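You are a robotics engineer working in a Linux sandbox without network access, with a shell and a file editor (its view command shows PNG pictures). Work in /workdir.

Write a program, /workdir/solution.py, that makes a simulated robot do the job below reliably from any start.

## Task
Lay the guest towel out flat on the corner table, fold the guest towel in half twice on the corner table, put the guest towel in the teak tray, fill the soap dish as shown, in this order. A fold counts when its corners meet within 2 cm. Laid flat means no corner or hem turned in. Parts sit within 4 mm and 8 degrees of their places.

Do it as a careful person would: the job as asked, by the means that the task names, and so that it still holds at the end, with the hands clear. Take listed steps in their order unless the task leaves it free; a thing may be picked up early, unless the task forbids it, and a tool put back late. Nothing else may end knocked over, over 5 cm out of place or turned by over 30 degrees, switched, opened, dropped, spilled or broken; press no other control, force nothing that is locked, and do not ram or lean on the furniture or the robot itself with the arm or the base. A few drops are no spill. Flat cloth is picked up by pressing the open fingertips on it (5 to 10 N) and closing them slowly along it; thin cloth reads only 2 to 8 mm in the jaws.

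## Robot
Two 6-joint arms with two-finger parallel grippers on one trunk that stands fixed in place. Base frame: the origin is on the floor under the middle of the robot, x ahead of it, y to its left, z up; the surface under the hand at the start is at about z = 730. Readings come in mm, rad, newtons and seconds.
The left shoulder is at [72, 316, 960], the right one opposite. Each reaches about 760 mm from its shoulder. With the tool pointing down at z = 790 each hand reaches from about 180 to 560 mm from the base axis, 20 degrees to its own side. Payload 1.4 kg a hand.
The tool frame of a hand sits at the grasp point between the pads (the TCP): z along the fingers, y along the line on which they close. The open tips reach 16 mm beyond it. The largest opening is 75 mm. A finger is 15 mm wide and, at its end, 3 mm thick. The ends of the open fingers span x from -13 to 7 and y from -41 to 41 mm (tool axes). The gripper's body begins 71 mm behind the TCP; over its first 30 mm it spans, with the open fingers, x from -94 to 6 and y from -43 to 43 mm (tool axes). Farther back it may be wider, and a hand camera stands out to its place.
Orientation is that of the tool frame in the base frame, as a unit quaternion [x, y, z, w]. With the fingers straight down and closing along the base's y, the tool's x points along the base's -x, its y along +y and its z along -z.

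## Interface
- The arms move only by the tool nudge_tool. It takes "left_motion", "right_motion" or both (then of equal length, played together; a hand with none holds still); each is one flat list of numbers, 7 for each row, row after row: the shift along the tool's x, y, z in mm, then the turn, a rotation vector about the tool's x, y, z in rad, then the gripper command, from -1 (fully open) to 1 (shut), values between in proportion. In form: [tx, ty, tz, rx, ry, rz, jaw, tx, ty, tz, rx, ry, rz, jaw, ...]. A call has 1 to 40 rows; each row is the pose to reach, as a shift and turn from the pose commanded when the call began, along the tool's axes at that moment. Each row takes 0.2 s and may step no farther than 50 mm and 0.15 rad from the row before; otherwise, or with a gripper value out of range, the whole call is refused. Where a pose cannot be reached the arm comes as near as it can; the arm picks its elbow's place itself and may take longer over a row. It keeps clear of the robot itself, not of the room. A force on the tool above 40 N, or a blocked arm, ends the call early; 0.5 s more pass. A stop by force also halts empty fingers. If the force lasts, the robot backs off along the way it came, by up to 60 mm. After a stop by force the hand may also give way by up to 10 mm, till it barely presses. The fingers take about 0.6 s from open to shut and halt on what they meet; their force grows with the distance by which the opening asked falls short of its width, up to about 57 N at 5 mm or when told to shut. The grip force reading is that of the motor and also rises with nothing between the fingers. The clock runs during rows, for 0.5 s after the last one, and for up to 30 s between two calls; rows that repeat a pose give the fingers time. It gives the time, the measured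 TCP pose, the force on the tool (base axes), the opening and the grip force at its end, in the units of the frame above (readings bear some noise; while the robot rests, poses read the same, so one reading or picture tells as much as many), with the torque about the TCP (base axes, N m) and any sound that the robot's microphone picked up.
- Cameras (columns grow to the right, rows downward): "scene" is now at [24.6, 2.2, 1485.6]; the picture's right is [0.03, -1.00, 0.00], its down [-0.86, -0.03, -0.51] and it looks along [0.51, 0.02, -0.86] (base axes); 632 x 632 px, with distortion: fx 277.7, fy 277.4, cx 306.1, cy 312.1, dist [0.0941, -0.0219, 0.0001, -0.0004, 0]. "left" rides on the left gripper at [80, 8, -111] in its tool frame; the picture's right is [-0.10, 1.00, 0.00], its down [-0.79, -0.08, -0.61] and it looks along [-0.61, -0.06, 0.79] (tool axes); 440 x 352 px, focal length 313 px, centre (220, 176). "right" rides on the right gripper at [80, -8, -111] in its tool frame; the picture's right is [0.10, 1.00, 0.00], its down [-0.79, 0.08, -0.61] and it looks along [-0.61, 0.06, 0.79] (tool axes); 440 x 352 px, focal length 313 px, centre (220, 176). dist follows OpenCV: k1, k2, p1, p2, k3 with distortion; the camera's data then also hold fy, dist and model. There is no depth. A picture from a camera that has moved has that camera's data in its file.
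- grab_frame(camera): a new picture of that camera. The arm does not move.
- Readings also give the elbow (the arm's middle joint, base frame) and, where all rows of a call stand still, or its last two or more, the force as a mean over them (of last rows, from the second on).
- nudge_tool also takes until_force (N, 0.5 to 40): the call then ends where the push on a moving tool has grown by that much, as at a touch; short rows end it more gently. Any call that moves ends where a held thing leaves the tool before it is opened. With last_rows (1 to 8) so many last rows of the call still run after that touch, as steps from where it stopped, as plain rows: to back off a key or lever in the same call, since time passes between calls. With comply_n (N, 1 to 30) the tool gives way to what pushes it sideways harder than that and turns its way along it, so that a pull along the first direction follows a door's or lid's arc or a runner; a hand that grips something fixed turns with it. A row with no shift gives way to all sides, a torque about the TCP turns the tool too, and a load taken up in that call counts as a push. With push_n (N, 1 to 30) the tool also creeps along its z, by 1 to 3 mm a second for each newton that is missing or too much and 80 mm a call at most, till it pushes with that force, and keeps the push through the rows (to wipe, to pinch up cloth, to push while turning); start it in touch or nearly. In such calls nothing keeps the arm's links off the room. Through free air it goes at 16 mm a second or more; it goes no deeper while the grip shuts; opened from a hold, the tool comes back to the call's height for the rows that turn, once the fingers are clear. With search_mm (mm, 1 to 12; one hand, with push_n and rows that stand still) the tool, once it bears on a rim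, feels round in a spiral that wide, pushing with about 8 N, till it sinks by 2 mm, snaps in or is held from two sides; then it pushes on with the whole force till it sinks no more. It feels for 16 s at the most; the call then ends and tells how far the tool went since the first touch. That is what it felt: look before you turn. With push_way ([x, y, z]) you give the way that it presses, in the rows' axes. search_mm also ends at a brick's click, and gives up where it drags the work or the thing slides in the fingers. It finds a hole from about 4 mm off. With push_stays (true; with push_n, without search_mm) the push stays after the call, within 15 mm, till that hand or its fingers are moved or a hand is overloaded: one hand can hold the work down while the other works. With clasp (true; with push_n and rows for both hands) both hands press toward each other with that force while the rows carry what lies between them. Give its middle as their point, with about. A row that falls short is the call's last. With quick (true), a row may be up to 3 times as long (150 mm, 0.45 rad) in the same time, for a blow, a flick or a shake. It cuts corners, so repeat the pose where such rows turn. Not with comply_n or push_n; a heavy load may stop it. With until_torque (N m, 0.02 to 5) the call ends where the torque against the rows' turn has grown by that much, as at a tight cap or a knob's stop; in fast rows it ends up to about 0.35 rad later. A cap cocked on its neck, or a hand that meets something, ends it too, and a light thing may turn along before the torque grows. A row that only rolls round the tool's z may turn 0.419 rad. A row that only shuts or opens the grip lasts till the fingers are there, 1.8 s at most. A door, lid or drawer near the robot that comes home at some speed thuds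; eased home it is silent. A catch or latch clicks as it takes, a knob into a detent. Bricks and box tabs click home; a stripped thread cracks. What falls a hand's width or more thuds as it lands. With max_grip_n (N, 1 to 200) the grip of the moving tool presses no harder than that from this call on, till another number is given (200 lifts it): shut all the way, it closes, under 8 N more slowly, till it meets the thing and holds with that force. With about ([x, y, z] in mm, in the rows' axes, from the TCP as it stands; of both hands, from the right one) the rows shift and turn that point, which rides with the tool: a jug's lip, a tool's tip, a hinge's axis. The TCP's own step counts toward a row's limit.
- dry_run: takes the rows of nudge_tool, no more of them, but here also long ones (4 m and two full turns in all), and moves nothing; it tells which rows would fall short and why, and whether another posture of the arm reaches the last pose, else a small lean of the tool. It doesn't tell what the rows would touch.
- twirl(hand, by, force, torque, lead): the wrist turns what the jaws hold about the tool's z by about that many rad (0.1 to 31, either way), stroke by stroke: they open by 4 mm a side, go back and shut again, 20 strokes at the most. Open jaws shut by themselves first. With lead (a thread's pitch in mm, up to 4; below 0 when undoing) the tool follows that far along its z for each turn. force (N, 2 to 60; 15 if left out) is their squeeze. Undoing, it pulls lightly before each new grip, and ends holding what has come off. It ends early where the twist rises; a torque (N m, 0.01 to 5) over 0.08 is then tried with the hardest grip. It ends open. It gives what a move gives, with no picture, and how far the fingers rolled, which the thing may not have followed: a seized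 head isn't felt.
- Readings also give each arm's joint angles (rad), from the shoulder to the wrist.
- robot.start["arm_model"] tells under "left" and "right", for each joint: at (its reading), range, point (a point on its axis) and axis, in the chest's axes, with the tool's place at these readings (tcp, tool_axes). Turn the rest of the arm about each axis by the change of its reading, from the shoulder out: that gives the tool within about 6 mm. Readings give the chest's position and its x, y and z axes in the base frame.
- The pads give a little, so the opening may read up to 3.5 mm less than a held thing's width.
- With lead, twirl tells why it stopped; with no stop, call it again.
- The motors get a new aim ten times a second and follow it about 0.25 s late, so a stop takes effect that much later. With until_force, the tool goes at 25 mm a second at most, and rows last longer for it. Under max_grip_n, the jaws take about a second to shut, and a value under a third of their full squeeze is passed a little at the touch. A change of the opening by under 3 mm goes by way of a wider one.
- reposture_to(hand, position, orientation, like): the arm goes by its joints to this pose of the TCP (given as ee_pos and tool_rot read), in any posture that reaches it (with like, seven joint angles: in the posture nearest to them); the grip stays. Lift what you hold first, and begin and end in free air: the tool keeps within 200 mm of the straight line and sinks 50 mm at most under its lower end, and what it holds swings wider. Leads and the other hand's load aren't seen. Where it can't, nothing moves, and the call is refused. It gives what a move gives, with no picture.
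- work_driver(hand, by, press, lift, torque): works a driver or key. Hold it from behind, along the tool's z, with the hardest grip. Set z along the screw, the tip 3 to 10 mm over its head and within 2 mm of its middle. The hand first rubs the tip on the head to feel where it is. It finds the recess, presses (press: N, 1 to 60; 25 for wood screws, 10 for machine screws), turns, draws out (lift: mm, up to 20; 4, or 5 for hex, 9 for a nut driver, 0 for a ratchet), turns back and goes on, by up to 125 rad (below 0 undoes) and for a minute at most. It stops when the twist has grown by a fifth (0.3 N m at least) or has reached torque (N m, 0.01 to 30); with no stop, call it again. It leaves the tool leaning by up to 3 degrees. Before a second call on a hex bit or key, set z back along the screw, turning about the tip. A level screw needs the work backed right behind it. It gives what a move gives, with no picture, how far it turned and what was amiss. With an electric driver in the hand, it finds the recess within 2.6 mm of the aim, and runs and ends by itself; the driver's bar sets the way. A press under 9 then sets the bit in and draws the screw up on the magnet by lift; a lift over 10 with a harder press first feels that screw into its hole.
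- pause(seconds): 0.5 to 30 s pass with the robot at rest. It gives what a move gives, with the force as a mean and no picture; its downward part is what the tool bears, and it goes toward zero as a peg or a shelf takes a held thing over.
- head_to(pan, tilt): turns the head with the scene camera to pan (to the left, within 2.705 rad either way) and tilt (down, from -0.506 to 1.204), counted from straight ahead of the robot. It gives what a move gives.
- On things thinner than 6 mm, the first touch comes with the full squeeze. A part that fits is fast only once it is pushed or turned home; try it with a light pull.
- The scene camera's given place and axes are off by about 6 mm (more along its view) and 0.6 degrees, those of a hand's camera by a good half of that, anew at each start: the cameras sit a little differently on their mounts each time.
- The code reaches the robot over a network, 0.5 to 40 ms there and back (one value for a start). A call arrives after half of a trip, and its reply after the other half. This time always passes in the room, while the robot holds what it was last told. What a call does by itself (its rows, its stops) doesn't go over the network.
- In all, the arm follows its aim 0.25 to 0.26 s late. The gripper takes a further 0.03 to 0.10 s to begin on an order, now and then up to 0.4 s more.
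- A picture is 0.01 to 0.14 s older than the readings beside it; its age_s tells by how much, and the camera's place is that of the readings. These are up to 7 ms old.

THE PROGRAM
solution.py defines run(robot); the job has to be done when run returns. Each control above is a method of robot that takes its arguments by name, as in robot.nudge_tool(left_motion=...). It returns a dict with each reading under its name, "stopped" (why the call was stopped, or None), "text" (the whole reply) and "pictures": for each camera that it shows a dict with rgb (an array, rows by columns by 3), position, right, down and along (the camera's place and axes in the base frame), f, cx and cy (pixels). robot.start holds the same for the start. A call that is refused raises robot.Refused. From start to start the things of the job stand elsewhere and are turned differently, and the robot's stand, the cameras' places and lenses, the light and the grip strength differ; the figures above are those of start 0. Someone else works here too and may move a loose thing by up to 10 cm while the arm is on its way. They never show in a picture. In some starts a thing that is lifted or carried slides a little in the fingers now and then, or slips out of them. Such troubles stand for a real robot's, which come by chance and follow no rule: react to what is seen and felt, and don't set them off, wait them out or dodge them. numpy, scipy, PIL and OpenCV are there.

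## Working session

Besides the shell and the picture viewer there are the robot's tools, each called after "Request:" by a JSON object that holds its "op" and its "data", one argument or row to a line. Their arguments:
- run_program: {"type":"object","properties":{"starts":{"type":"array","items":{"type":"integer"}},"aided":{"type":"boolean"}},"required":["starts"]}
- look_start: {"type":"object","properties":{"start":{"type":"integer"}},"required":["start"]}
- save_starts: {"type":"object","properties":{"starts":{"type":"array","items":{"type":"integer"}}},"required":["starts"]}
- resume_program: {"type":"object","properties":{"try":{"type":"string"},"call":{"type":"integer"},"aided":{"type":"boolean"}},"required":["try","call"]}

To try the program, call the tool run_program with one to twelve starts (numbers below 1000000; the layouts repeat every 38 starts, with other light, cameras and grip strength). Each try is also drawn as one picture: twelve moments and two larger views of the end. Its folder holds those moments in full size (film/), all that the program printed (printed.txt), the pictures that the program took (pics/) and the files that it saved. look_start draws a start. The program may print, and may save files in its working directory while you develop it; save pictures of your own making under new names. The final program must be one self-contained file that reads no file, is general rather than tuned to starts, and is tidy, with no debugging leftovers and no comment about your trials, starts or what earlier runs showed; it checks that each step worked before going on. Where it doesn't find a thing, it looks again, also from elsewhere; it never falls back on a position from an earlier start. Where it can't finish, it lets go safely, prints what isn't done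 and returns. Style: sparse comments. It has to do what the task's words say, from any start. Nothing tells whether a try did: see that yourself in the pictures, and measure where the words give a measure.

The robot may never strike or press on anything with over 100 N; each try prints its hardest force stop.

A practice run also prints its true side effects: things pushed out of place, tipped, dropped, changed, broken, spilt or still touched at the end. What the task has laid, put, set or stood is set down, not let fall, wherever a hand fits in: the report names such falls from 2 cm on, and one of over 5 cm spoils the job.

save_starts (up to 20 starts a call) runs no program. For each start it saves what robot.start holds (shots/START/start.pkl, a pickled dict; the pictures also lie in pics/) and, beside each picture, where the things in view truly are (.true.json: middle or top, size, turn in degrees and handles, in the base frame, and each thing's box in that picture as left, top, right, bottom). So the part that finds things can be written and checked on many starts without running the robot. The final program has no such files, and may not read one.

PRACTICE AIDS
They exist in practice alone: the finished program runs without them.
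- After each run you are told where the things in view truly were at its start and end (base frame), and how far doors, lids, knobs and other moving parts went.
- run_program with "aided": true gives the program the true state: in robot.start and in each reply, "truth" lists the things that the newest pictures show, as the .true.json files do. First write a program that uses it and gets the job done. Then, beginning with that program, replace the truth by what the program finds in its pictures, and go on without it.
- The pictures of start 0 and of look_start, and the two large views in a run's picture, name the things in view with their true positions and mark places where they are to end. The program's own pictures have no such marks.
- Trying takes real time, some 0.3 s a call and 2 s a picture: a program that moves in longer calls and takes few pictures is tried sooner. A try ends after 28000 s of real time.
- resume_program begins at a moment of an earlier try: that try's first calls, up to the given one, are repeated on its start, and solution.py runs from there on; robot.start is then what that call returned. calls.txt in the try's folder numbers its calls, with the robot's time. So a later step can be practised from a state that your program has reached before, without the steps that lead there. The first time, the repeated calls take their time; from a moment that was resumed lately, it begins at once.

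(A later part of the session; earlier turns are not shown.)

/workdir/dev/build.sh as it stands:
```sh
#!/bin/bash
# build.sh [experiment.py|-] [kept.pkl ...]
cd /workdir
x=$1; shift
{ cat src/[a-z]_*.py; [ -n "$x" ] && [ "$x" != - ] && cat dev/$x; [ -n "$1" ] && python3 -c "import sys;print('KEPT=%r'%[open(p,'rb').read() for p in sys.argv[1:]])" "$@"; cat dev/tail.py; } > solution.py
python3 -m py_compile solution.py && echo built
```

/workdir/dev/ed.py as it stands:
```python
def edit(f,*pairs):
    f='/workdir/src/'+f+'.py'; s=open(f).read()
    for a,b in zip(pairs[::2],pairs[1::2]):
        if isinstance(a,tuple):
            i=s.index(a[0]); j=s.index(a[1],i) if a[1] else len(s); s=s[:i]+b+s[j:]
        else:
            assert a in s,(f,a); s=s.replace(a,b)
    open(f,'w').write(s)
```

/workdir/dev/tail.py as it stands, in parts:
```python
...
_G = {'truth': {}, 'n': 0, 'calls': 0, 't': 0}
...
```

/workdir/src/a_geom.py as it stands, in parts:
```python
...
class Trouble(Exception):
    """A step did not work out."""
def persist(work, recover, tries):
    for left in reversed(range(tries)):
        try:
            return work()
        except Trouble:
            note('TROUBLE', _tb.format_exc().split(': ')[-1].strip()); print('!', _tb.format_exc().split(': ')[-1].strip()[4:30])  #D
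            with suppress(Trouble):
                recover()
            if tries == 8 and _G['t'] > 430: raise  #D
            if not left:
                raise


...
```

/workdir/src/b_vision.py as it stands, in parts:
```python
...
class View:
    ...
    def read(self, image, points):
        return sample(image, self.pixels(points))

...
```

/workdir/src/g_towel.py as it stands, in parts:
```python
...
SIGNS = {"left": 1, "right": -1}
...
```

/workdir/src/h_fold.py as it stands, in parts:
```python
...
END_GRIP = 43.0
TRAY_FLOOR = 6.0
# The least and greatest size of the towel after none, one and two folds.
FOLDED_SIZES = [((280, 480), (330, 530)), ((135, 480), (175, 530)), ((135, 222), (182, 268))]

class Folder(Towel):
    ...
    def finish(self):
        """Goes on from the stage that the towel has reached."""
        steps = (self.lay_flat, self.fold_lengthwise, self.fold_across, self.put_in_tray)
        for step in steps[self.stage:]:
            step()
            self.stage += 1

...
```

```bash
cd /workdir; for s in 87 110 77; do echo == $s; n=$(grep -an 'seated bar' runs/095_start$s/log.txt | tail -1 | cut -d: -f1); sed -n "$((n-48)),$((n+1))p" runs/095_start$s/log.txt | cut -c1-130; done; grep -a -h 'SEAT.*true [^ ]' runs/0[4-9]*/log.txt | cut -c1-150 | tail -50; cat dev/tail.py
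```

```text
== 87
326 pic p064_l
# locate bar [ 0.  -0.  -0.1] [-0.  -0.3 -0.1] 0.72
327 t614  l n3 [275.8 382.4 784.8] [ 1 -1  4] F [0 1 1] g 74.6
328 pic p065_l
# locate bar [-0.1 -1.   0.7] [-0.3  0.   0.7] 0.77
329 t615  l n1 [275.4 382.5 784.2] [ 0 -1  4] F [0 0 0] g 61.4
330 t616  l n1 [275.3 380.1 776.8] [ 0 -1  4] F [-1  0  2] g 61.4
331 t617  l n1 [278.3 381.5 766.1] [ 0 -1  4] F [0 0 1] g 61.4
332 t617  l n1 [275.7 380.8 756.3] [ 0 -4  4] F [-2 -1  2] g 61.4
333 t618  l n1 [275.9 380.9 756.4] [ 0 -4  4] F [0 0 1] g 61.4
334 t621  l n5 [274.9 380.9 756. ] [ 0 -4  4] F [-1  0  0] g 39.4
335 t622  l n5 [274.2 381.2 793.3] [ 0 -4  4] F [ 0  1 -2] g 39.4
336 pic p066_l
# locate bar [ 0.4  0.3 -0.4] [ 0.4 -1.3  0.3] 0.83
337 t627  l n18 [428.9 324.8 826.9] [88  2  0] F [-2  0 -1] g 39.4
338 pic p067_l
# locate bar [-0.7  2.7  0.1] [-0.3 -0.1  3.5] 0.74
# vantage [0 0] 36.0
# locate dish [-0.6  0.3 -0.1] [-0.  -0.   0.1] 0.73
339 t628  l n1 [430.1 321.7 812.9] [88  3  0] F [0 2 2] g 39.4
340 t629  l n1 [428.4 319.  798.9] [88  3  0] F [0 1 0] g 39.4
341 t630  l n1 [428.5 320.6 798.7] [88  3  0] F [-1 -1 -1] g 39.4
342 t630  l n1 [429.9 320.8 799.6] [88  3  0] F [ 3  0 -2] g 39.4
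343 pic p068_l
# locate bar [ 0.3 -0.9 -0.4] [-0.2  0.5 -0. ] 0.62
# dish [0.1 1.1 0.2] 0.71 true 
# miss [-0.7  1.9] 0.38
344 t632  l n1 [429.3 322.  799.3] [88  3  0] F [ 0 -1 -1] g 39.4
345 t632  l n1 [429.3 322.1 799.5] [89  3  0] F [ 0 -1  0] g 39.4
346 pic p069_l
# locate bar [-0.1 -0.3 -0. ] [-0.   0.5 -0.5] 0.61
# dish [-0.2  0.1  0. ] 0.73 true 
# miss [-0.2  1. ] 0.03
347 t634  l n1 [429.6 323.8 796.3] [89  3  0] F [ 0 -1  0] g 39.4
348 t634  l n1 [429.2 323.6 791.7] [89  3  0] F [ 0 -1  0] g 39.4
349 t635  l n1 [429.3 321.9 786. ] [89  3  0] F [-1  0  2] g 39.4
350 t636  l n1 [429.5 323.7 781.2] [89  3  0] F [ 0 -1  0] g 39.4
351 t637  l n1 [429.3 322.2 775.8] [89  3  0] F [-4  0  3] g 39.4
352 t637  l n1 [429.9 323.  775.4] [89  3  0] F [-1 -1  3] g 39.4
353 t638  l n1 [429.9 322.  774.7] [89  3  0] F [-1  0  4] g 39.4
354 t639  l n1 [429.8 322.3 773.6] [89  3 -1] F [0 0 7] g 39.4
355 t640  l n1 [429.7 322.4 772.3] [89  3 -1] F [0 1 9] g 39.4
# down [ 0.6 -0.7] -3.39 true 
356 t640  l n1 [429.8 322.1 773. ] [89  3 -1] F [-4  0  4] g 39.4
357 t642  l n4 [428.8 325.1 764.4] [89  3  0] F [-1  0  0] g 62.4
358 t643  l n4 [427.7 325.1 810.4] [89  2  0] F [ 2  1 -2] g 62.4
359 t645  l n5 [428.5 310.6 834.8] [89  3  0] F [-1  0  0] g 74.9
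360 pic p070_l
# locate seated bar [ 0.6 -3.   0.2] [0.7 0.  0. ] 0.62
# SEAT [ 0.6 -3.   0.2] [0.7 0.  0. ] true 
== 110
282 pic p068_l
# locate bar [0.1 0.2 1.4] [-0.6 -0.9  0.9] 0.81
283 t516  l n1 [394.  209.8 778.2] [-101   -1    0] F [0 1 1] g 62.0
284 t517  l n1 [392.8 210.3 772.6] [-101   -1    1] F [1 1 0] g 62.0
285 t518  l n1 [391.9 210.  762.5] [-101   -1    1] F [1 0 0] g 62.0
286 t519  l n1 [393.  209.3 751.4] [-101   -1    1] F [ 0 -1  1] g 62.0
287 t521  l n5 [391.6 209.2 750. ] [-101   -2    1] F [ 2 -1  0] g 39.8
288 t523  l n5 [390.4 210.2 786. ] [-101   -2    1] F [ 1  0 -2] g 39.8
289 pic p069_l
# locate bar [ 0.9  0.1 -0.3] [-0.  -0.3 -0. ] 0.75
290 t530  l n33 [433.6 319.6 820.4] [87 -2  0] F [ 4  1 -1] g 39.4
291 pic p070_l
# locate bar [0.7 0.4 0.2] [-0.9  0.2  1.7] 0.87
# vantage [  0 -15] 34.75
292 t532  l n3 [434.8 306.3 830.5] [87 -2  0] F [ 1  0 -1] g 39.4
293 pic p071_l
# locate bar [-0.5 -0.2  0.2] [ 0.1 -0.1  1.6] 0.86
294 t533  l n1 [434.1 319.8 831.8] [87 -2  0] F [-1  0  0] g 39.4
# locate dish [-0.1 -0.6  0.2] [ 0.1  0.  -0.2] 0.68
295 t534  l n1 [437.2 319.6 819.4] [88 -1  0] F [1 0 1] g 39.4
296 t534  l n1 [433.4 319.1 804.4] [88 -2  0] F [0 0 0] g 39.4
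297 t535  l n1 [436.2 318.4 795. ] [87 -1  0] F [-1  0  0] g 39.4
298 t536  l n1 [434.6 318.2 793.6] [88 -1  0] F [ 2  1 -1] g 39.4
299 pic p072_l
# locate bar [ 0.9  0.9 -1.3] [0.2 0.1 3.2] 0.89
# dish [-0.6  2.   0.1] 0.76 true 
# miss [-1.1  1.6] -0.02
300 t537  l n1 [432.8 318.5 793.4] [87 -2  0] F [ 1  0 -2] g 39.4
301 t538  l n1 [432.2 319.7 796.4] [88 -2  0] F [ 0  0 -1] g 39.4
302 t539  l n1 [433.1 319.8 797.1] [88 -1  0] F [-1  0 -2] g 39.4
303 t539  l n1 [434.7 320.6 797.9] [88 -1  0] F [ 4  1 -2] g 39.4
304 pic p073_l
# locate bar [ 0.2  0.  -0.1] [-0.   0.4  3.6] 0.88
# dish [0.4 0.6 0.1] 0.78 true 
# miss [-1.  -0.3] 0.04
305 t540  l n1 [435.1 320.2 794.6] [87 -1  0] F [0 0 0] g 39.4
306 t541  l n1 [433.8 319.8 790. ] [87 -1  0] F [2 0 0] g 39.4
307 t542  l n1 [433.7 320.3 785.2] [87 -1  0] F [0 0 0] g 39.4
308 t542  l n1 [434.8 320.5 779.9] [87 -1  0] F [ 0 -1  0] g 39.4
309 t543  l n1 [432.6 321.1 774.4] [88 -1  0] F [ 4  1 -1] g 39.4
310 t544  l n1 [432.9 320.5 773.1] [88 -1  0] F [1 0 2] g 39.4
311 t545  l n1 [433.6 320.  772.5] [88 -1  0] F [-1  0  5] g 39.4
# down [-0.1 -0.3] 0.07 true 
312 t545  l n1 [434.3 319.9 772.7] [88 -1  0] F [-3  0  1] g 39.4
313 t547  l n4 [435.4 319.6 769.1] [88 -1  0] F [0 0 1] g 62.4
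314 t548  l n4 [435.2 319.9 816.7] [88 -1  0] F [ 0 -1 -1] g 62.4
315 t550  l n5 [433.7 303.8 831.8] [88 -1  0] F [2 2 0] g 74.9
316 pic p074_l
# locate seated bar [ 1.  -3.7 -0.6] [ 0.2 -0.  -0.3] 0.59
# SEAT [ 1.  -3.7 -0.6] [ 0.2 -0.  -0.3] true 
== 77
254 pic p060_l
# locate bar [ 0.  -0.5  0.2] [ 0.  -0.1 -0.7] 0.83
255 t476  l n1 [489.6 370.  834.6] [90 -2  0] F [ 4  1 -2] g 39.7
# locate dish [ 0.3 -0.2  0.1] [ 0.   0.2 -0.3] 0.7
256 t477  l n1 [493.2 372.3 823.2] [89 -1  0] F [0 0 1] g 39.7
257 t477  l n1 [489.8 372.3 806.9] [89 -2  0] F [ 0 -1  0] g 39.7
258 t478  l n1 [489.2 372.1 794.4] [89 -2  0] F [-2 -1  0] g 39.7
259 t479  l n1 [489.1 371.6 792.4] [89 -2  0] F [-3 -1  0] g 39.7
260 pic p061_l
# locate bar [-0.1 -0.1  0.3] [ 0.2  0.3 -1.1] 0.85
# dish [-0.8  1.2  0.3] 0.76 true 
# miss [0.3 1.6] 0.15
261 t480  l n1 [490.3 372.8 793. ] [89 -2  0] F [-7 -2  1] g 39.7
262 t481  l n1 [490.  372.7 792.7] [89 -2  0] F [2 0 0] g 39.7
263 t482  l n1 [487.6 373.4 791.2] [89 -2  0] F [ 1  1 -1] g 39.7
264 t482  l n1 [488.1 373.2 793.2] [89 -2  0] F [ 0  0 -1] g 39.7
265 pic p062_l
# locate bar [-0.  -0.3  0.1] [-0.2  0.3 -1. ] 0.85
# dish [-0.1  0.   0.3] 0.77 true 
# miss [1.3 0.3] 0.08
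266 t484  l n1 [490.7 373.9 796.3] [89 -1  0] F [ 6  0 -2] g 39.7
267 t485  l n1 [490.4 373.2 794.5] [89 -1  0] F [ 1  0 -1] g 39.7
268 t485  l n1 [489.2 372.  793.1] [89 -2  0] F [-5 -1  0] g 39.7
269 t486  l n1 [488.2 374.2 793.9] [89 -2  0] F [-1 -1 -1] g 39.7
270 pic p063_l
# locate bar [0.1 0.3 0.2] [ 0.   0.6 -1.1] 0.85
# dish [-0.2  0.   0.1] 0.75 true 
# miss [ 0.9 -1. ] -0.25
271 t488  l n1 [490.1 373.9 795.3] [89 -1  0] F [-2 -1  0] g 39.7
272 t488  l n1 [490.  373.5 794.8] [89 -2  0] F [-1  0  0] g 39.7
273 t489  l n1 [489.1 373.3 793.2] [89 -2  0] F [0 0 0] g 39.7
274 pic p064_l
# locate bar [-0.2  0.   0.1] [ 0.   0.5 -1. ] 0.82
# dish [ 0.3 -0.6 -0.1] 0.75 true 
# miss [ 0.5 -0.8] 0.02
275 t490  l n1 [488.9 372.6 788.8] [89 -2  0] F [-8 -1  1] g 39.7
276 t491  l n1 [488.3 372.6 783.7] [89 -2  0] F [-3 -1  0] g 39.7
277 t492  l n1 [489.8 372.7 779.5] [89 -2  0] F [-1 -1  0] g 39.7
278 t493  l n1 [489.7 372.7 773.6] [89 -2  0] F [-8 -2  0] g 39.7
279 t493  l n1 [490.2 373.6 772.1] [89 -2  0] F [-5 -1  3] g 39.7
280 t494  l n1 [490.6 372.9 772.1] [89 -2  0] F [-1  1  3] g 39.7
281 t495  l n1 [490.7 372.6 771.6] [89 -2  0] F [0 2 5] g 39.7
# down [1.1 0.1] 1.99 true 
282 t496  l n1 [490.7 372.5 772.2] [89 -2  0] F [-3  1  3] g 39.7
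283 t498  l n4 [489.9 372.8 772.7] [89 -2  0] F [-1  0  0] g 62.6
284 t499  l n4 [490.4 372.4 811.9] [89 -2  0] F [ 2  1 -2] g 62.6
285 t500  l n5 [488.9 359.  827.2] [89 -2  0] F [2 0 0] g 75.0
286 pic p065_l
# locate seated bar [ 1.4  0.4 -0.2] [ 0.4  0.1 -0.2] 0.63
# SEAT [ 1.4  0.4 -0.2] [ 0.4  0.1 -0.2] true 
# SEAT [0.6 2.2 2.3] [ -0.4  -1.9 -10.2] true 1,-1 z19 y1 t0
# SEAT [-0.3 -2.5  0.9] [ 1.2 -1.2  3.9] true 0,0 z5 y0 t0
# SEAT [ 0.2  0.  -2.3] [-0.  -0.1  0.9] true 1,1 z5 y0 t0
# SEAT [ 0.7  7.  11.1] [ 0.1  0.3 -0.9] true 2,-1 z19 y0 t0
# SEAT [ 0.9  6.  10. ] [ 0.5  1.3 -5.4] true 0,-2 z19 y0 t0
# SEAT [-0.2  7.8 11. ] [-0.2  0.2  2.6] true 0,0 z19 y0 t0
# SEAT [-0.5  2.3  1.3] [ -1.   -2.2 -11.1] true 1,1 z19 y0 t0
# SEAT [-0.6  5.9  8.7] [ 0.  -0.1 -4.3] true 1,-1 z19 y0 t0
# SEAT [-0.2  0.3 -0.7] [ 0.2 -0.1 -0. ] true 0,1 z5 y0 t0
# SEAT [ 0.1 -4.1  6.2] [0.3 0.7 4.7] true 1,1 z19 y0 t0
# SEAT [2.2 0.7 0.9] [-0.2  0.7 -1.9] true 3,2 z19 y0 t0
# SEAT [-0.5  0.8 -0.8] [-0.1 -0.3 -0.2] true 2,1 z17 y0 t0
# SEAT [ 0.1  0.3 -1.6] [-0.  -0.   2.3] true 0,0 z5 y0 t0
# SEAT [0.4 4.  5.4] [ 0.2 -0.4 -4.5] true 0,-1 z19 y0 t0
# SEAT [4.  2.6 8.3] [  1.7   1.9 -12.4] true 3,-2 z19 y-1 t0
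# SEAT [-0.2  3.3  4.1] [ -1.   -2.2 -10.2] true 0,-1 z19 y0 t0
# SEAT [ 1.8 -3.9  5.5] [-0.2 -0.3 -6.4] true 2,-2 z20 y0 t8
# SEAT [  1.6 -26.4  13.8] [ -0.8   0.1 -16.9] true 0,-29 z21 y-2 t11
# SEAT [-0.4 -2.2 -1.6] [ 0.4 -0.6  1.8] true 0,0 z5 y0 t0
# SEAT [ 0.3 -1.5 -0.9] [-0.1  0.1 -1. ] true 1,-2 z19 y0 t0
# SEAT [-0.6 -2.  -0.5] [-1.2 -1.3 -4.1] true 0,2 z17 y0 t0
# SEAT [-0.4 -2.2 -0. ] [-0.1 -0.8  2.1] true 0,-1 z5 y-1 t0
# SEAT [ 0.2 -2.5  0. ] [-1.1 -0.  -0. ] true 1,1 z19 y-2 t0
# SEAT [-0.8  1.  -2.1] [-1.  -0.1  1.8] true -1,-2 z17 y0 t0
# SEAT [ 0.3 -3.6  0.4] [ 0.6 -0.1  3.6] true 1,-1 z5 y1 t0
# SEAT [ 1.7 -4.   0.1] [-0.3  0.  -0. ] true 1,-1 z19 y0 t0
# SEAT [ 3.1  2.4 -0.7] [ 0.3  0.2 -0.5] true 2,0 z17 y0 t0
# SEAT [-0.8  0.9 -0. ] [0.1 0.2 0.1] true 0,0 z5 y0 t0
# SEAT [0.7 2.6 0. ] [-0.6 -0.1  0.8] true 1,2 z19 y0 t0
# SEAT [0.8 4.2 2.8] [ 0.3  0.5 -1.6] true 1,0 z5 y0 t0
# SEAT [-8.2  8.1 -0. ] [0.2 0.  0. ] true -175,41 z0 y4 t0
# SEAT [-8.2  8.1 -0. ] [0.3 0.  0. ] true -175,41 z0 y4 t0
# SEAT [-8.1  8.   0. ] [0.1 0.  0. ] true -175,41 z0 y4 t0
# SEAT [-8.1  8.1  0. ] [ 0.2 -0.  -0. ] true -175,41 z0 y4 t0
# SEAT [-0.  -3.1  1.4] [ 1.  -1.5  4.6] true 1,1 z5 y0 t0
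# SEAT [ 0.4  0.9 -0.2] [ 0.1  0.1 -0.7] true 1,1 z19 y1 t0
# SEAT [ 4.6  2.  -1.2] [1.1 2.4 1.2] true 2,-1 z17 y0 t0
# SEAT [ 0.5  3.8 -0.5] [ 0.8  1.1 -3.4] true 1,1 z5 y0 t0
# SEAT [-0.9 -0.6 -0.4] [ 0.3 -0.   0. ] true -1,-1 z19 y1 t0
# SEAT [-0.1 -1.4  0.9] [-0.4  0.1 -0. ] true 2,1 z17 y0 t0
# SEAT [ 0.1  2.7 -0.2] [ 0.4  1.1 -1. ] true -1,-1 z5 y0 t0
# SEAT [-1.3  6.5 -0.2] [0. 0. 0.] true -1,1 z19 y0 t0
# SEAT [ 0.8 -0.4 -0.4] [-0.3  0.2  0.1] true 1,-1 z19 y0 t0
# SEAT [ 1.  -4.6 -0.3] [ 0.3 -0.2  0.1] true 0,-1 z17 y1 t0
# SEAT [-0.3 -3.3  1.8] [ 0.6 -1.1  4.8] true 1,0 z5 y0 t0
# SEAT [ 0.6  1.  -0. ] [ 0.3  0.1 -0.4] true 2,1 z19 y0 t0
# SEAT [ 0.4  3.  -3.1] [ 0.1 -0.3  3.8] true 1,0 z17 y0 t0
# SEAT [-0.1  2.2  0.2] [ 1.   1.9 -3.2] true -1,-1 z5 y0 t0
# SEAT [ 0.9  0.9 -0.2] [-0.1  0.   0. ] true 1,0 z19 y0 t0
# SEAT [ 0.5 -0.1 -1. ] [-0.1  0.   1.1] true 0,-2 z17 y-1 t0


# ================================================================ development only
import pickle as _pk, time as _tm, traceback as _tb
np.set_printoptions(precision=1, suppress=True, linewidth=200)
_G = {'truth': {}, 'n': 0, 'calls': 0, 't': 0}
def _w(*a):
    with open('log.txt', 'a') as f: print(*[round(float(x), 2) if isinstance(x, (float, np.floating)) else x for x in a], file=f)
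def note(*a): _w('#', *a)
def tw():
    t = _G['truth'].get('guest towel')
    return t and np.array(t['own_corners'])
def peek(name, cams=('scene',)):
    if not _G['aided']: return
    for c in cams: _G['robot'].grab_frame(camera=c, _name=name)
def keep(name, **state):
    for v in state.values(): pass
    _w('@ keep', name, 'call', _G['calls'])
    _pk.dump((_G['calls'], _freeze(state)), open('keep_%s%d.pkl' % (name, _G['calls']), 'wb'))
def _freeze(o):
    if isinstance(o, _Proxy): return ('__robot',)
    if isinstance(o, View): return None
    if isinstance(o, dict): return {k: _freeze(v) for k, v in o.items()}
    if isinstance(o, (list, tuple)): return type(o)(_freeze(v) for v in o)
    if hasattr(o, '__dict__') and type(o).__name__ in globals(): return ('__obj', type(o).__name__, id(o), _freeze(o.__dict__))
    return o
def _thaw(o, seen):
    if isinstance(o, tuple) and len(o) and isinstance(o[0], str) and o[0] == '__robot': return _G['robot']
    if isinstance(o, tuple) and len(o) and isinstance(o[0], str) and o[0] == '__obj':
        if o[2] not in seen:
            seen[o[2]] = object.__new__(globals()[o[1]]); seen[o[2]].__dict__.update(_thaw(o[3], seen))
        return seen[o[2]]
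    if isinstance(o, dict): return {k: _thaw(v, seen) for k, v in o.items()}
    if isinstance(o, (list, tuple)): return type(o)(_thaw(v, seen) for v in o)
    return o
def restore():
    S = [(n, _thaw(s, {})) for n, s in map(_pk.loads, KEPT)]
    _G['calls'], s = min(S, key=lambda o: abs([v for v in o[1].values() if hasattr(v, 'arms')][0].arms.reading['time_s'] - _G['robot'].start['time_s'])); return s
class _Proxy:
    def __init__(s, r): s._r = r; s.start = r.start; s.Refused = r.Refused; s._see(r.start)
    def _see(s, r): _G['truth'].update({t['name']: t for t in r.get('truth') or []})
    def __getattr__(s, name):
        def call(_name='', **kw):
            t0 = _tm.time(); r = getattr(s._r, name)(**kw); s._see(r); _G['calls'] += 1
            if name == 'grab_frame':
                _G['n'] += 1; c = kw['camera']; fn = 'p%03d_%s%s' % (_G['n'], c[0], _name and '_' + _name)
                p = dict(r['pictures'][c]); p['rgb'] = cv2.imencode('.png', p['rgb'])[1]
                _pk.dump((p, r.get('truth'), _G.get('last')), open(fn + '.pkl', 'wb'))
                t = [t for t in r.get('truth') or [] if t['name'] == 'guest towel']
                _w('%d pic' % _G['calls'], fn, *([str(np.array(t[0]['own_corners']).astype(int).tolist()).replace(' ', ''), t[0]['lies_open'], t[0]['top_z']] if t and c == 'scene' else []))
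            else:
                _G['last'] = {k: v for k, v in r.items() if k not in ('pictures', 'text', 'truth')}; _G['t'] = r['time_s']
                o = ['%d t%.0f' % (_G['calls'], r['time_s']), '' if name == 'nudge_tool' else name]
                for h in SIDES:
                    if h + '_motion' in kw or kw.get('hand') == h:
                        p = pose_of(h, r[h + '_ee_pos'], Rotation.from_quat(r[h + '_tool_rot']).as_matrix())
                        o += [h[0], 'n%d' % (len(kw.get(h + '_motion', [])) // 7), p[:3], np.degrees(p[3:]).round().astype(int), 'F', np.round(r[h + '_ft_force']).astype(int), 'g', r[h + '_finger_gap']]
                odd = [l for l in r['text'].split('\n') if not l.startswith(('time_s', 'left_', 'right_', 'chest', 'head', 'left joints allow', 'right joints allow', 'hardest', 'stops so'))]
                _w(*o, *(['!!', r['stopped'], odd] if odd or r['stopped'] else []))
            return r
        return call
_main = globals().get('experiment') or run
def run(robot):
    _G['aided'] = 'truth' in robot.start; _G['robot'] = _Proxy(robot); t0 = _tm.time()
    try: _main(_G['robot'])
    except Exception:
        _w(_tb.format_exc()); print(_tb.format_exc().split("\n")[-2][-90:])
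    print('calls', _G['calls'], 'sim', _G['t'], 'real', int(_tm.time() - t0))
def pairs(t=''):
    K = tw()
    if K is not None: note('PAIRS', t, '3-0', K[3]-K[0], '2-1', K[2]-K[1], '1-0', K[1]-K[0], 'max', int(norm(K[:,None]-K).max()))
def pp(t, look=1):
    if not _G['aided']: return
    if look: peek(t)
    K=tw(); print(t,*['%d%d%s'%(i,j,str((K[i]-K[j]).astype(int).tolist()).replace(' ','')) for i,j in ((1,0),(2,3),(3,0),(2,1)) if norm(K[i]-K[j])<130])
NM={'drainer':'soap drainer','bar':'soap bar','lid':'dish lid','dish':'soap dish'}
def rel(n):
    if not _G['aided']: return ''
    a,d=_G['truth'][NM[n]],_G['truth']['soap dish']
    return '%d,%d z%d y%d t%d'%(a['centre'][0]-d['centre'][0],a['centre'][1]-d['centre'][1],a['foot_top_z'][0]-730,wrap(a['yaw']-d['yaw'],180),a['tilt'])
```

```bash
cd /workdir/dev; cat sh.py; python3 sh.py 3 095_start87:069,070 095_start110:073,074 095_start77:064,065; cat ../src/d_partvision.py
```

```text
# sh.py cols run:pattern[:mode] ...   mode: t(top) T(top fine) r(raw) h(raw half) c(scene crop)
exec(open('/workdir/dev/load.py').read())
ims=[]
def zoom(f):
    p=pic(f)[0]; v=View(p); ys,xs=np.nonzero(cv2.erode(v.colours['teal'],disc(1))>0.5); h=int(max(np.ptp(xs)*.4,np.ptp(ys)*.5))+14; x,y=(xs.min()+xs.max())//2,(ys.min()+ys.max())//2
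    return cv2.resize(bgr(p['rgb'][max(y-h,0):y+h,max(x-h*5//4,0):x+h*5//4]),(264,211),interpolation=cv2.INTER_CUBIC)
for a in sys.argv[2:]:
    run,pat,mode=(a.split(':')+['t'])[:3]
    for f in sorted(set(f for q in pat.split(',') for f in pics(run,q))):
        p=pic(f)[0]; m=mode if 'dist' in p or mode in 'rh' else 'h' if mode=='z' else 'r'
        im={'t':lambda:topim(p),'T':lambda:topim(p,size=(600,400),step=1.4),'s':lambda:topim(p,size=(760,520),step=3),'r':lambda:bgr(p['rgb']),'h':lambda:cv2.resize(bgr(p['rgb']),None,fx=.6,fy=.6,interpolation=cv2.INTER_AREA),'z':lambda:zoom(f),'c':lambda:bgr(p['rgb'][130:430,120:500])}[m]()
        ims.append(label(im,f.split('start')[1][:-4]))
save(ims,int(sys.argv[1]))
# ---------------------------------------------------------------- seeing with the hand cameras

FINGER_OUTLINE = np.array([(-25, 0.7, -25), (-5.5, 0.7, 16), (5.2, 0.7, 16), (5.2, 3.2, 16), (3.7, 8, -12), (3.5, 21, -40)])
BAR_ROUNDING = 5.0
MATTNESS = {"blue": 0.2, "wood": 0.5, "pink": 1.0}


def colour_of(name):
    return COLOURS[name.split()[-1]]


def place_of(rect):
    return make_pose(rect.centre, TABLE_Z, rect.yaw)


def on_fingers(points, hand, gap):
    """Places in the room of points given on one finger, for both fingers."""
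    return hand[:3] + (np.add(points, [0, gap / 2, 0]) * [[[1, 1, 1]], [[1, -1, 1]]]) @ frame(hand).T


class HandView(View):
    """A hand camera's picture, put right by what is known of the hand's tilt and the camera's mount."""

    def __init__(self, picture, hand, as_read, gap, mount):
        turn = frame(hand) @ frame(as_read).T
        axes = {key: turn @ picture[key] for key in ("right", "down", "along")}
        eye = hand[:3] + turn @ (picture["position"] - hand[:3]) + mount @ list(axes.values())
        super().__init__({**picture, **axes, "position": eye})
        self.hand, self.gap = hand, gap
        tip, root = FINGER_OUTLINE[:5], [*FINGER_OUTLINE[[0, 4]], (4, 33, -62), (-70, 0, -62), (4, 0, -75)]
        palm = on_fingers(product([-94, 6], [-90, 90], [-68, -90]), hand, 0)[0]
        for hull in (*on_fingers(tip, hand, gap), *on_fingers(root, hand, gap), palm):
            self.hide(hull)

    def hide(self, hull):
        self.clear *= 1 - cv2.dilate(self.cover(hull), disc(4))


def find_mount(views):
    """The shift of a hand camera, along its own axes, that puts the fingers where it sees them."""
    outline = np.linspace(FINGER_OUTLINE[:-1], FINGER_OUTLINE[1:], 9, axis=1)[:, 1:-1].reshape(-1, 3)
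    inward = np.repeat([(0, 1, 0), (0, 1, 0), (-0.8, 0, -0.6), (0, -1, 0), (0, -1, 0)], 7, 0)

    def score(shifts, depth):
        total = 0
        for view in views:
            shift = (np.asarray(shifts) @ view.axes.T)[..., None, None, :]
            inner, outer = (view.read(view.rgb, on_fingers(outline + sign * depth * inward, view.hand, view.gap) - shift)
                            for sign in (1, -1))
            total = total + np.tanh((outer.max(-1) - inner.max(-1)) / 150).mean((-1, -2))
        return total

    trials = product(*[np.arange(-8, 9, 1.0)] * 2, np.arange(-12, 13, 4.0))
    return climb(lambda shift: score(shift, 0.5), trials[score(trials, 1.2).argmax()], [0.5, 0.5, 2])[0]


def edge_points(name, places, eye, count):
    """Points along a part's edges, their inward ways and their weights; a place is the pose of its foot."""
    places, radius, mattness = np.asarray(places), BAR_ROUNDING * name.endswith("bar"), MATTNESS[colour_of(name)]
    half = np.array(SIZES[name]) / 2 - radius
    face, level, along = product(range(4), [1, -1], np.linspace(-0.9, 0.9, count)).T
    outward, axes = way(face * np.pi / 2), np.swapaxes(frame(places) @ DOWN, -1, -2)
    local = at_height((outward + across(outward) * along[:, None]) * half[:2], radius + half[2] * (1 + level))
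    points = places[..., None, :3] + local @ axes
    facing = ramp(((eye - points) * (at_height(outward, 0.0) @ axes)).sum(-1), 0, 4)
    normal = unit(np.cross(at_height(across(outward), 0.0) @ axes, eye - points))
    weights = np.where(level > 0, 1 - facing * mattness, facing * mattness)
    return points + normal * radius, -normal, weights


def step_across(view, image, points, inward):
    """The change of an image across edge points, and whether those are in clear sight."""
    clear = view.read(view.clear, points + inward) * view.read(view.clear, points - inward) > 0.99
    return view.read(image, points + inward) - view.read(image, points - inward), clear


def edge_score(view, name, places, depth, count):
    points, inward, weights = edge_points(name, places, view.eye, count)
    inward *= depth * max(SIZES[name][0] / 150, 1)
    tint, clear = step_across(view, view.tints[colour_of(name)], points, inward)
    contrast = ramp(norm(step_across(view, view.rgb, points, inward)[0]), 5, 45)
    return ((tint + contrast * ramp(tint, 0, 0.1)) * weights * clear).sum(-1) / (2 * (weights * clear).sum(-1) + 0.6 * count)


def snap_to_edges(view, name, place, guess, doubt):
    pixel = norm(place[:3] - view.eye) / view.focal[0]
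    tint, plain = view.tints[colour_of(name)], view.rgb / 255
    for image, reach in ((tint, 7), (tint, 4), (plain, 2), (plain, 2)):
        points, inward, weights = edge_points(name, place, view.eye, 20)
        depths = pixel * np.linspace(-reach, reach, 41)[:, None]
        step, clear = step_across(view, image, points + depths[..., None] * inward, pixel * inward)
        step = ndimage.gaussian_filter1d(step if image is tint else norm(step), 10 / reach, axis=0, mode="nearest")
        best = step.argmax(0)
        weights = weights * clear.all(0) * (best % 40 > 0) * ramp(step.max(0), 0.03, 0.15)
        edges = points + depths[best] * inward

        def misses(trial):
            moved, normal, _ = edge_points(name, trial, view.eye, 20)
            miss = ((moved - edges) * normal).sum(1) / (0.2 * reach * pixel)
            return np.append(weights * np.sign(miss) * np.sqrt(np.log1p(miss ** 2)), (trial - guess) / doubt)

        place = least_squares(misses, place, x_scale=[1, 1, 1, 0.02, 0.02, 0.02], ftol=1e-4).x
    return place


def fit_part(view, name, guess, doubt):
    """The place where the part's edges show best, and how well (up to one); doubt is in (xy, z, yaw, lean)."""
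    def span(limit, step):
        return np.arange(-(limit // step), limit // step + 1) * step

    def best_near(place, offsets, turns, depth):
        trials = place + product(offsets, offsets, [0], turns, [0], [0])
        return trials[edge_score(view, name, trials, depth, 5).argmax()]

    rough = best_near(guess, span(doubt[0], 3), span(doubt[2], 0.06), 4)
    sight = view.eye - rough[:3] - UP * SIZES[name][2]
    starts = [best_near(shifted(rough, rise * sight[:2] / sight[2], rise), span(min(doubt[0], 12), 1.5),
                        span(min(doubt[2], 0.065), 0.03), 2) for rise in span(doubt[1], 10)]
    places = [snap_to_edges(view, name, start, guess, np.repeat(doubt, [2, 1, 1, 2])) for start in starts + [guess]]
    fits = edge_score(view, name, places, 1.0, 12)
    return places[fits.argmax()], fits.max()


def best_fit(view, name, guesses, doubt):
    return max((fit_part(view, name, guess, doubt) for guess in guesses), key=lambda found: found[1])
```

```bash
cd /workdir; cat src/b_vision.py src/d_clothvision.py; grep -n "short = " src/h_fold.py; for s in 77 83 87 98 103 110; do n=$(ls runs/095_start$s | grep keep_tray | tr -dc 0-9); grep "^$n " runs/095_start$s/calls.txt; done
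```

```text
# ---------------------------------------------------------------- pictures

def sample(image, uv):
    """Interpolates the image at pixel places; zero outside it."""
    flat = np.asarray(uv, np.float32).reshape(-1, 2)
    count = len(flat)
    flat = np.pad(flat, ((0, -count % 512), (0, 0))).reshape(-1, 512, 2)
    values = cv2.remap(image, np.clip(flat, -9, 9999), None, cv2.INTER_LINEAR)
    return values.reshape((-1,) + image.shape[2:])[:count].reshape(np.shape(uv)[:-1] + image.shape[2:])


def ramp(values, zero, one):
    return np.clip((values - zero) / (one - zero), 0, 1).astype(np.float32)


def disc(radius):
    return cv2.getStructuringElement(cv2.MORPH_ELLIPSE, (2 * int(round(radius)) + 1,) * 2)


class View:
    """A picture with its camera, and for each colour how surely a pixel has it."""

    def __init__(self, picture):
        self.rgb = cv2.GaussianBlur(np.asarray(picture["rgb"], np.float32), (0, 0), 0.6)
        self.eye = np.array(picture["position"], float)
        self.axes = np.array([picture["right"], picture["down"], picture["along"]], float).T
        self.focal = np.array([picture["f"], picture.get("fy", picture["f"])], float)
        self.centre = np.array([picture["cx"], picture["cy"]], float)
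        self.lens = np.array(picture.get("dist", np.zeros(5)), float)
        self.colours = self._classify()
        self.clear = np.ones(self.rgb.shape[:2], np.float32)

    def _classify(self):
        red, green, blue = np.moveaxis(np.log(self.rgb + 4), -1, 0)
        warm, cool = red - green, blue - green
        ahead = at_height(product(np.arange(220, 660, 5), np.arange(-500, 600, 5)), TABLE_Z)
        tints = self.read(np.dstack([warm, cool, green]), ahead)
        table = np.array([0.09, -0.39, 5.1])
        tints = tints[(np.abs(tints - table) < [0.14, 0.2, 0.9]).all(1)]
        if len(tints) > 30:
            table = np.median(tints[tints[:, 2] >= np.median(tints[:, 2])], 0)
        warm, cool, light = warm - table[0], cool - table[1], green - table[2]
        lit = ramp(light, -2.7, -2.3)
        self.light = light
        self.tints = {
            "blue": 0.6 * ramp(cool - warm, 0.05, 0.35) + 0.4 * ramp(cool - warm, 0.35, 1.0),
            "wood": ramp(warm, 0.05, 0.4),
            "pink": ramp(warm + cool, 0.03, 0.25) * ramp(warm, -0.04, 0.02),
        }
        return {
            "teal": ramp(warm, -0.2, -0.42) * ramp(cool + warm, 0.1, -0.1) * lit,
            "blue": ramp(cool + warm, 0.0, 0.15) * ramp(cool - warm, 0.45, 0.62) * lit,
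            "wood": ramp(warm, 0.12, 0.26) * ramp(cool, -0.08, -0.22),
            "brass": ramp(warm - cool, -0.1, 0.4),
            "pink": ramp(warm + cool, 0.1, 0.22) * ramp(warm, 0.04, 0.1) * ramp(light, -1.1, -0.8),
            "beige": ramp(np.abs(warm), 0.16, 0.08) * ramp(np.abs(warm + cool), 0.22, 0.1) * ramp(light, -0.8, -0.3),
        }

    def pixels(self, points):
        seen = (np.asarray(points, float) - self.eye) @ self.axes
        x, y = np.moveaxis(seen[..., :2] / np.maximum(seen[..., 2:], 1), -1, 0)
        k1, k2, p1, p2, k3 = self.lens
        r2 = np.minimum(x * x + y * y, 3.5)
        gain = 1 + r2 * (k1 + r2 * (k2 + r2 * k3))
        bent = [x * gain + 2 * p1 * x * y + p2 * (r2 + 2 * x * x), y * gain + p1 * (r2 + 2 * y * y) + 2 * p2 * x * y]
        return np.stack(bent, -1) * self.focal + self.centre

    def read(self, image, points):
        return sample(image, self.pixels(points))

    def chart(self, image, grid, z):
        """The image as seen from straight above, true to scale at height z."""
        return self.read(image, at_height(grid.points, z))

    def cover(self, points):
        """Marks the pixels that the hull of these points covers."""
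        seen = (points - self.eye) @ self.axes
        flat = np.float32(seen[:, :2] / np.maximum(seen[:, 2:], 1))
        hull = points[cv2.convexHull(flat, returnPoints=False)[:, 0]]
        border = self.pixels(np.linspace(hull, np.roll(hull, -1, 0), 12, axis=1).reshape(-1, 3))
        mask = np.zeros(self.rgb.shape[:2], np.float32)
        return cv2.fillPoly(mask, [np.round(16 * np.clip(border, -2000, 2000)).astype(np.int32)], 1, shift=4)


def box_points(rect, height):
    return np.vstack([at_height(rect.corners(), TABLE_Z), at_height(rect.corners(), TABLE_Z + height)])


def plate_cover(view):
    plate = product([-60, PLATE_FRONT + 10], [-PLATE_SIDE - 10, PLATE_SIDE + 10])
    return view.cover(at_height(plate, PLATE_Z))


def find_table(view):
    """The table top, by the drop in brightness across its four edges."""
    shown = 1 - plate_cover(view)
    layers = np.dstack([view.light, view.colours["beige"], shown])

    def drop(inner, outer):
        fall = np.clip(inner[..., 0] - outer[..., 0], -0.1, 0.4)
        return fall * (0.3 + inner[..., 1]) * (inner[..., 2] * outer[..., 2] > 0.99)

    step, found = 6.0, []
    depth, length = (np.array(TABLE_SIZE) / step).astype(int)
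    for yaw in np.radians(np.arange(-60, 61, 1.5)):
        grid = Grid(Rect(500 * way(yaw), yaw, (1200, 2400)), step)
        chart, total = view.chart(layers, grid, TABLE_Z), 0
        for axis, half, extent in ((1, depth // 2, (1, length)), (0, length // 2, (depth, 1))):
            for sign in (1, -1):
                edge = drop(np.roll(chart, 2 * sign, axis), np.roll(chart, -sign, axis))
                total = total + np.roll(cv2.blur(edge, extent), -sign * half, axis)
        total += 0.5 * cv2.blur(chart[..., 1], (depth, length))
        fits = grid.rect.grown(-np.array(TABLE_SIZE) / 2).distance(grid.points) < -20
        found.append(grid.peak(total * fits) + (yaw,))
    _, centre, yaw = max(found, key=lambda item: item[0])

    def score(guess):
        rect = Rect(guess, guess[2], TABLE_SIZE)
        rings = [[rect.grown(sign * margin).outline(60) for margin in (4, 8, 14)] for sign in (-1, 1)]
        return drop(*view.read(layers, at_height(rings, TABLE_Z))).mean()

    best, value = climb(score, [*centre, yaw], [8, 8, 0.02])
    return Rect(best, best[2], TABLE_SIZE) if value > 0.05 else None


def card_points(foot, yaw, spots):
    """Places on the leaflet's face, given as (to the left, up) from the middle of its foot."""
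    left, up = np.moveaxis(np.asarray(spots, float), -1, 0)
    xy = np.multiply.outer(left, across(way(yaw))) + np.multiply.outer(up * CARD_SLOPE, way(yaw))
    return at_height(np.asarray(foot)[..., None, :2] + xy, TABLE_Z + up)


def find_card(view, table):
    """The leaflet's foot line, by the pattern of its pictures."""
    patch = product([-24, 0, 24], [-14, 0, 14])
    blue = np.vstack([patch + spot for spot in ((115, 195), (125, 82), (-5, 75), (-165, 72), (-110, 72))])
    wood = patch * 0.6 + (-22, 208)
    blank = np.vstack([product([58, -66, -205], [50, 75, 100]), product(np.linspace(-190, 190, 12), [12, 135])])
    inks = cv2.GaussianBlur(np.dstack([view.colours["blue"], view.colours["wood"]]), (0, 0), 1.5)

    def score(foot, yaw):
        ink = [view.read(inks, card_points(foot, yaw, spots)) for spots in (blue, wood, blank)]
        return ink[0][..., 0].mean(-1) + 0.3 * ink[1][..., 1].mean(-1) - ink[2].sum(-1).mean(-1)

    feet = table.world(product(np.arange(-20, 220, 8), np.arange(-360, 480, 8)))
    trials = [(score(feet, yaw), yaw) for yaw in table.yaw + np.arange(-0.3, 0.31, 0.1)]
    values, yaw = max(trials, key=lambda trial: trial[0].max())
    best, value = climb(lambda guess: score(guess, guess[2]), [*feet[values.argmax()], yaw], [4, 4, 0.04])
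    return Rect(best, best[2], (0, CARD_WIDTH)) if value > 0.25 else None


def find_box(view, evidence, table, name):
    """Where the thing's outline in the picture holds the most evidence."""
    size, grid = SIZES[name], Grid(table.grown(30), 5.0)
    inside = table.distance(grid.points) < -10
    chart, found, knob = view.chart(evidence, grid, TABLE_Z + size[2] / 2), [], 0
    if name == "lid":
        brass = view.chart(view.colours["brass"], grid, TABLE_Z + KNOB_HEIGHT)
        blue = view.chart(np.maximum(evidence, 0), grid, TABLE_Z + size[2])
        knob = cv2.blur(brass, (3, 3)) * ramp(cv2.blur(blue, (11, 11)), 0.4, 0.65)
    stamp = Grid(Rect((0, 0), table.yaw, [10 * np.ceil(norm(size[:2]) / 10)] * 2), grid.step)
    for yaw in np.radians(np.arange(0, 180, 10)):
        kernel = ramp(Rect((0, 0), yaw, size).distance(stamp.points), 5, 0)
        found.append(grid.peak((cv2.filter2D(chart, -1, kernel / kernel.sum()) + knob) * inside) + (yaw,))
    share, centre, yaw = max(found, key=lambda item: item[0])

    grid = Grid(Rect(centre, 0, [1.8 * size[0]] * 2), size[0] / 130)
    chart = view.chart(evidence, grid, TABLE_Z)

    def score(guess):
        rays = box_points(Rect(guess, guess[2], size), size[2]) - view.eye
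        shadow = (view.eye + rays * (TABLE_Z - view.eye[2]) / rays[:, 2:])[:, :2]
        hull = cv2.convexHull(np.round(16 * grid.cells(shadow)).astype(np.int32))
        return (cv2.fillConvexPoly(np.zeros_like(chart), hull, 1, shift=4) * chart).sum()

    best, _ = climb(score, [*centre, yaw], [4, 4, 0.08])
    return Rect(best, best[2], size), share


def find_things(view, table, card, stacked=()):
    """The tray and the soap set; the parts named in stacked lie in the dish already."""
    face = product([-CARD_WIDTH / 2, CARD_WIDTH / 2], [25, CARD_HEIGHT])
    free = view.cover(box_points(table, 30)) * (1 - view.cover(card_points(card.centre, card.yaw, face)))
    free *= 1 - plate_cover(view)
    things = {}
    for name in COLOURS:
        if name not in stacked:
            shade = view.colours[COLOURS[name]]
            for part in ("drainer", "bar") * (name == "dish"):
                shade = np.maximum(shade, view.colours[COLOURS[part]] * (1 if part in stacked else 0.4))
            rect, share = find_box(view, shade * free - view.colours["beige"], table, name)
            if share > 0.2:
                things[name] = rect
                free *= 1 - view.cover(box_points(rect.grown(3), SIZES[name][2]))
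    return things


# ---------------------------------------------------------------- seeing the towel

CLOTH_Z = TABLE_Z + 3
LAYER = 5.0


class Corner:
    """A tip of the towel's outline; out is the heading in which it points."""

    def __init__(self, tip, out, spread=np.pi / 2, fit=0.0):
        self.tip, self.out, self.spread, self.fit = np.array(tip[:2], float), out, spread, fit

    @property
    def quality(self):
        """Near one for a true corner that lies flat."""
        return self.fit - 0.5 * abs(self.spread - np.pi / 2)


def stack_z(layers):
    return CLOTH_Z + (layers - 1) * LAYER / 2


def cloth_evidence(view):
    other = np.max([view.colours[name] for name in ("beige", "wood", "pink", "blue")], 0)
    return view.colours["teal"] - other


def fit_corner(view, guess, search=0, z=CLOTH_Z, length=70):
    """Fits a wedge to the cloth's border near a guessed corner."""
    evidence = cloth_evidence(view)

    def score(wedges, depths=(-4, -1.5, 1.5, 4)):
        wedges = np.asarray(wedges)[..., None, :]
        edge, along, depth = product([-1, 1], np.linspace(5, length, 14), depths).T
        heading = way(wedges[..., 2] + np.pi + edge * wedges[..., 3] / 2)
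        points = wedges[..., :2] + heading * along[:, None] - across(heading) * (edge * depth)[:, None]
        return (view.read(evidence, at_height(points, z)) * np.sign(depth)).mean(-1)

    offsets = np.arange(-search, search + 1, 3.0)
    trials = product(offsets, offsets, np.arange(-2, 3) * 0.1, [0]) + [*guess.tip, guess.out, guess.spread]
    best, fit = climb(score, trials[score(trials, (-7, -3, 3, 7)).argmax()], [2, 2, 0.05, 0.08])
    return Corner(best, best[2], best[3], fit)


def sure_corner(view, guess, search=33, z=CLOTH_Z, length=70):
    corner = fit_corner(view, guess, search, z, length)
    if corner.fit < 0.15:
        raise Trouble("the towel's corner is not where it was")
    return corner


def towel_outline(view, table):
    """Evenly spaced points round the towel, anticlockwise, with its white stripe filled in."""
    grid = Grid(table.grown(60), 2.0)
    teal = np.uint8(view.chart(view.colours["teal"], grid, CLOTH_Z) > 0.5)
    mask = cv2.morphologyEx(cv2.morphologyEx(teal, cv2.MORPH_OPEN, disc(1)), cv2.MORPH_CLOSE, disc(8))
    contours = cv2.findContours(mask, cv2.RETR_EXTERNAL, cv2.CHAIN_APPROX_NONE)[0]
    contour = max(contours, key=cv2.contourArea, default=None)
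    if contour is None or cv2.contourArea(contour) < 500:
        raise Trouble("the towel is not in sight")
    points = ndimage.gaussian_filter1d(grid.xy(contour[::-1, 0]), 1, axis=0, mode="wrap")
    run = np.cumsum(norm(points - np.roll(points, 1, 0)))
    marks = np.arange(0, run[-1], 2.0)
    return np.column_stack([np.interp(marks, run, axis, period=run[-1]) for axis in points.T])


def outline_shift(view, outline, spot):
    """How far the part of an outline round a spot is shifted in this view."""
    near = norm(outline - spot) < 120
    inward = 5 * across(unit(np.roll(outline, -3, 0) - np.roll(outline, 3, 0)))[near]
    shifts, evidence = product(*[np.arange(-36, 37, 3)] * 2), cloth_evidence(view)
    inner, outer = (view.read(evidence, at_height(outline[near] + shifts[:, None] + step, CLOTH_Z)) for step in (inward, -inward))
    return shifts[(inner - outer).sum(1).argmax()]


def find_corners(view, outline):
    """The tips of an outline, the most corner-like first."""
    before, after = unit(np.roll(outline, 20, 0) - outline), unit(np.roll(outline, -20, 0) - outline)
    spread = (angle_of(before) - angle_of(after)) % (2 * np.pi)
    tips = np.flatnonzero((spread == ndimage.minimum_filter1d(spread, 31, mode="wrap")) & (spread < 2.3))
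    guesses = [Corner(outline[k], angle_of(-before[k] - after[k]), spread[k]) for k in tips]
    return sorted((fit_corner(view, guess, 3, length=48) for guess in guesses), key=lambda corner: -corner.quality)


def stripe_slant(view, site):
    """Positive if the white stripe runs to the left as it runs away from the robot."""
    peaks = []
    for slant in (0.55, -0.55):
        teal = view.chart(view.colours["teal"], Grid(Rect(site.centre, site.yaw + slant, (440, 400)), 2.0), CLOTH_Z)
        line = np.minimum(teal[:-18], teal[18:]) - teal[9:-9]
        peaks.append(cv2.blur(line, (40, 3)).max())
    return peaks[0] - peaks[1]


def bounding_rect(outline, yaw):
    """The smallest Rect round an outline, turned as nearly as possible to that yaw."""
    centre, _, degrees = cv2.minAreaRect(np.float32(outline))
    rect = Rect(centre, yaw + wrap(np.radians(degrees) - yaw, np.pi / 2), (0, 0))
    return Rect(centre, rect.yaw, np.ptp(rect.local(outline), axis=0))


def edge_of(rect, end=1):
    """One end of a Rect, as a Rect of no depth whose first axis points outward."""
    return Rect(rect.world((end * rect.size[0] / 2, 0)), angle_of(end * rect.axes[0]), (0, rect.size[1]))


def corner_at(edge, flank):
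    return Corner(edge.world((0, flank * edge.size[1] / 2)), edge.yaw + flank * np.pi / 4)


def hem_sheen(view, hem):
    """How clearly a pale line runs inside a hem, as it does where that has rolled under."""
    along, depth = np.linspace(-0.46, 0.46, 93) * hem.size[1], np.arange(-52, -7, 2)
    shades = np.log(view.read(view.rgb, at_height(hem.world(product(depth, along)), CLOTH_Z)) + 4)
    pale = (shades[:, 0] - shades[:, 1]).reshape(len(depth), -1)
    return ndimage.median_filter(pale[5:-5] - (pale[:-10] + pale[10:]) / 2, (1, 25)).max()


def fit_hem(view, guess, z):
    """Where the cloth ends, near a guessed edge."""
    evidence, half = cloth_evidence(view), guess.size[1] / 2
    share, depth = product(np.linspace(0.05, 1, 12), [-7, -3, 3, 7]).T
    spots = np.vstack([np.column_stack(spot) * [1, flank] for flank in (1, -1)
                       for spot in ((-depth, share * (half - 8)), (-8 - 60 * share, half - depth))])

    def score(places):
        places = np.asarray(places)[..., None, :]
        out = way(guess.yaw + places[..., 2])
        points = guess.world(places[..., :2]) + out * spots[:, :1] + across(out) * spots[:, 1:]
        return (view.read(evidence, at_height(points, z)) * np.tile(np.sign(depth), 4)).mean(-1)

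    trials = product(np.arange(-90, 51, 5), np.arange(-45, 46, 5), np.arange(-4, 5) * 0.05)
    best, _ = climb(score, trials[score(trials).argmax()], [2, 2, 0.02])
    return Rect(guess.world(best[:2]), guess.yaw + best[2], guess.size)


95:        short = {side: np.array([0, 9] if SIGNS[side] == self.sense else [9, 11.5]) * [1, self.sense] for side in SIDES}
187 376.0 s grab_frame
198 392.3 s grab_frame
261 524.4 s grab_frame
187 368.1 s grab_frame
175 358.9 s grab_frame
173 342.8 s grab_frame
```

```bash
cd /workdir; rm -rf dev/src095; cp -r src dev/src095; python3 - <<'E'
exec(open('dev/ed.py').read())
edit('h_fold', "np.array([0, 9] if SIGNS[side] == self.sense else [9, 11.5])", "np.array([0, 6.5] if SIGNS[side] == self.sense else [9, 9.5])",
'''        """Goes on from the stage that the towel has reached."""
''', '''        """Goes on from the stage that the towel has reached."""
        if self.arms.reading["time_s"] > PATIENCE_S:
            raise Trouble("the towel keeps going wrong")
''',
"TRAY_FLOOR = 6.0\n", "TRAY_FLOOR = 6.0\nPATIENCE_S = 750.0\n")
edit('a_geom', "            if tries == 8 and _G['t'] > 430: raise  #D\n", "            if tries == 8 and _G['t'] > 520: raise  #D\n")
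E
dev/build.sh -
```

```text
built
```

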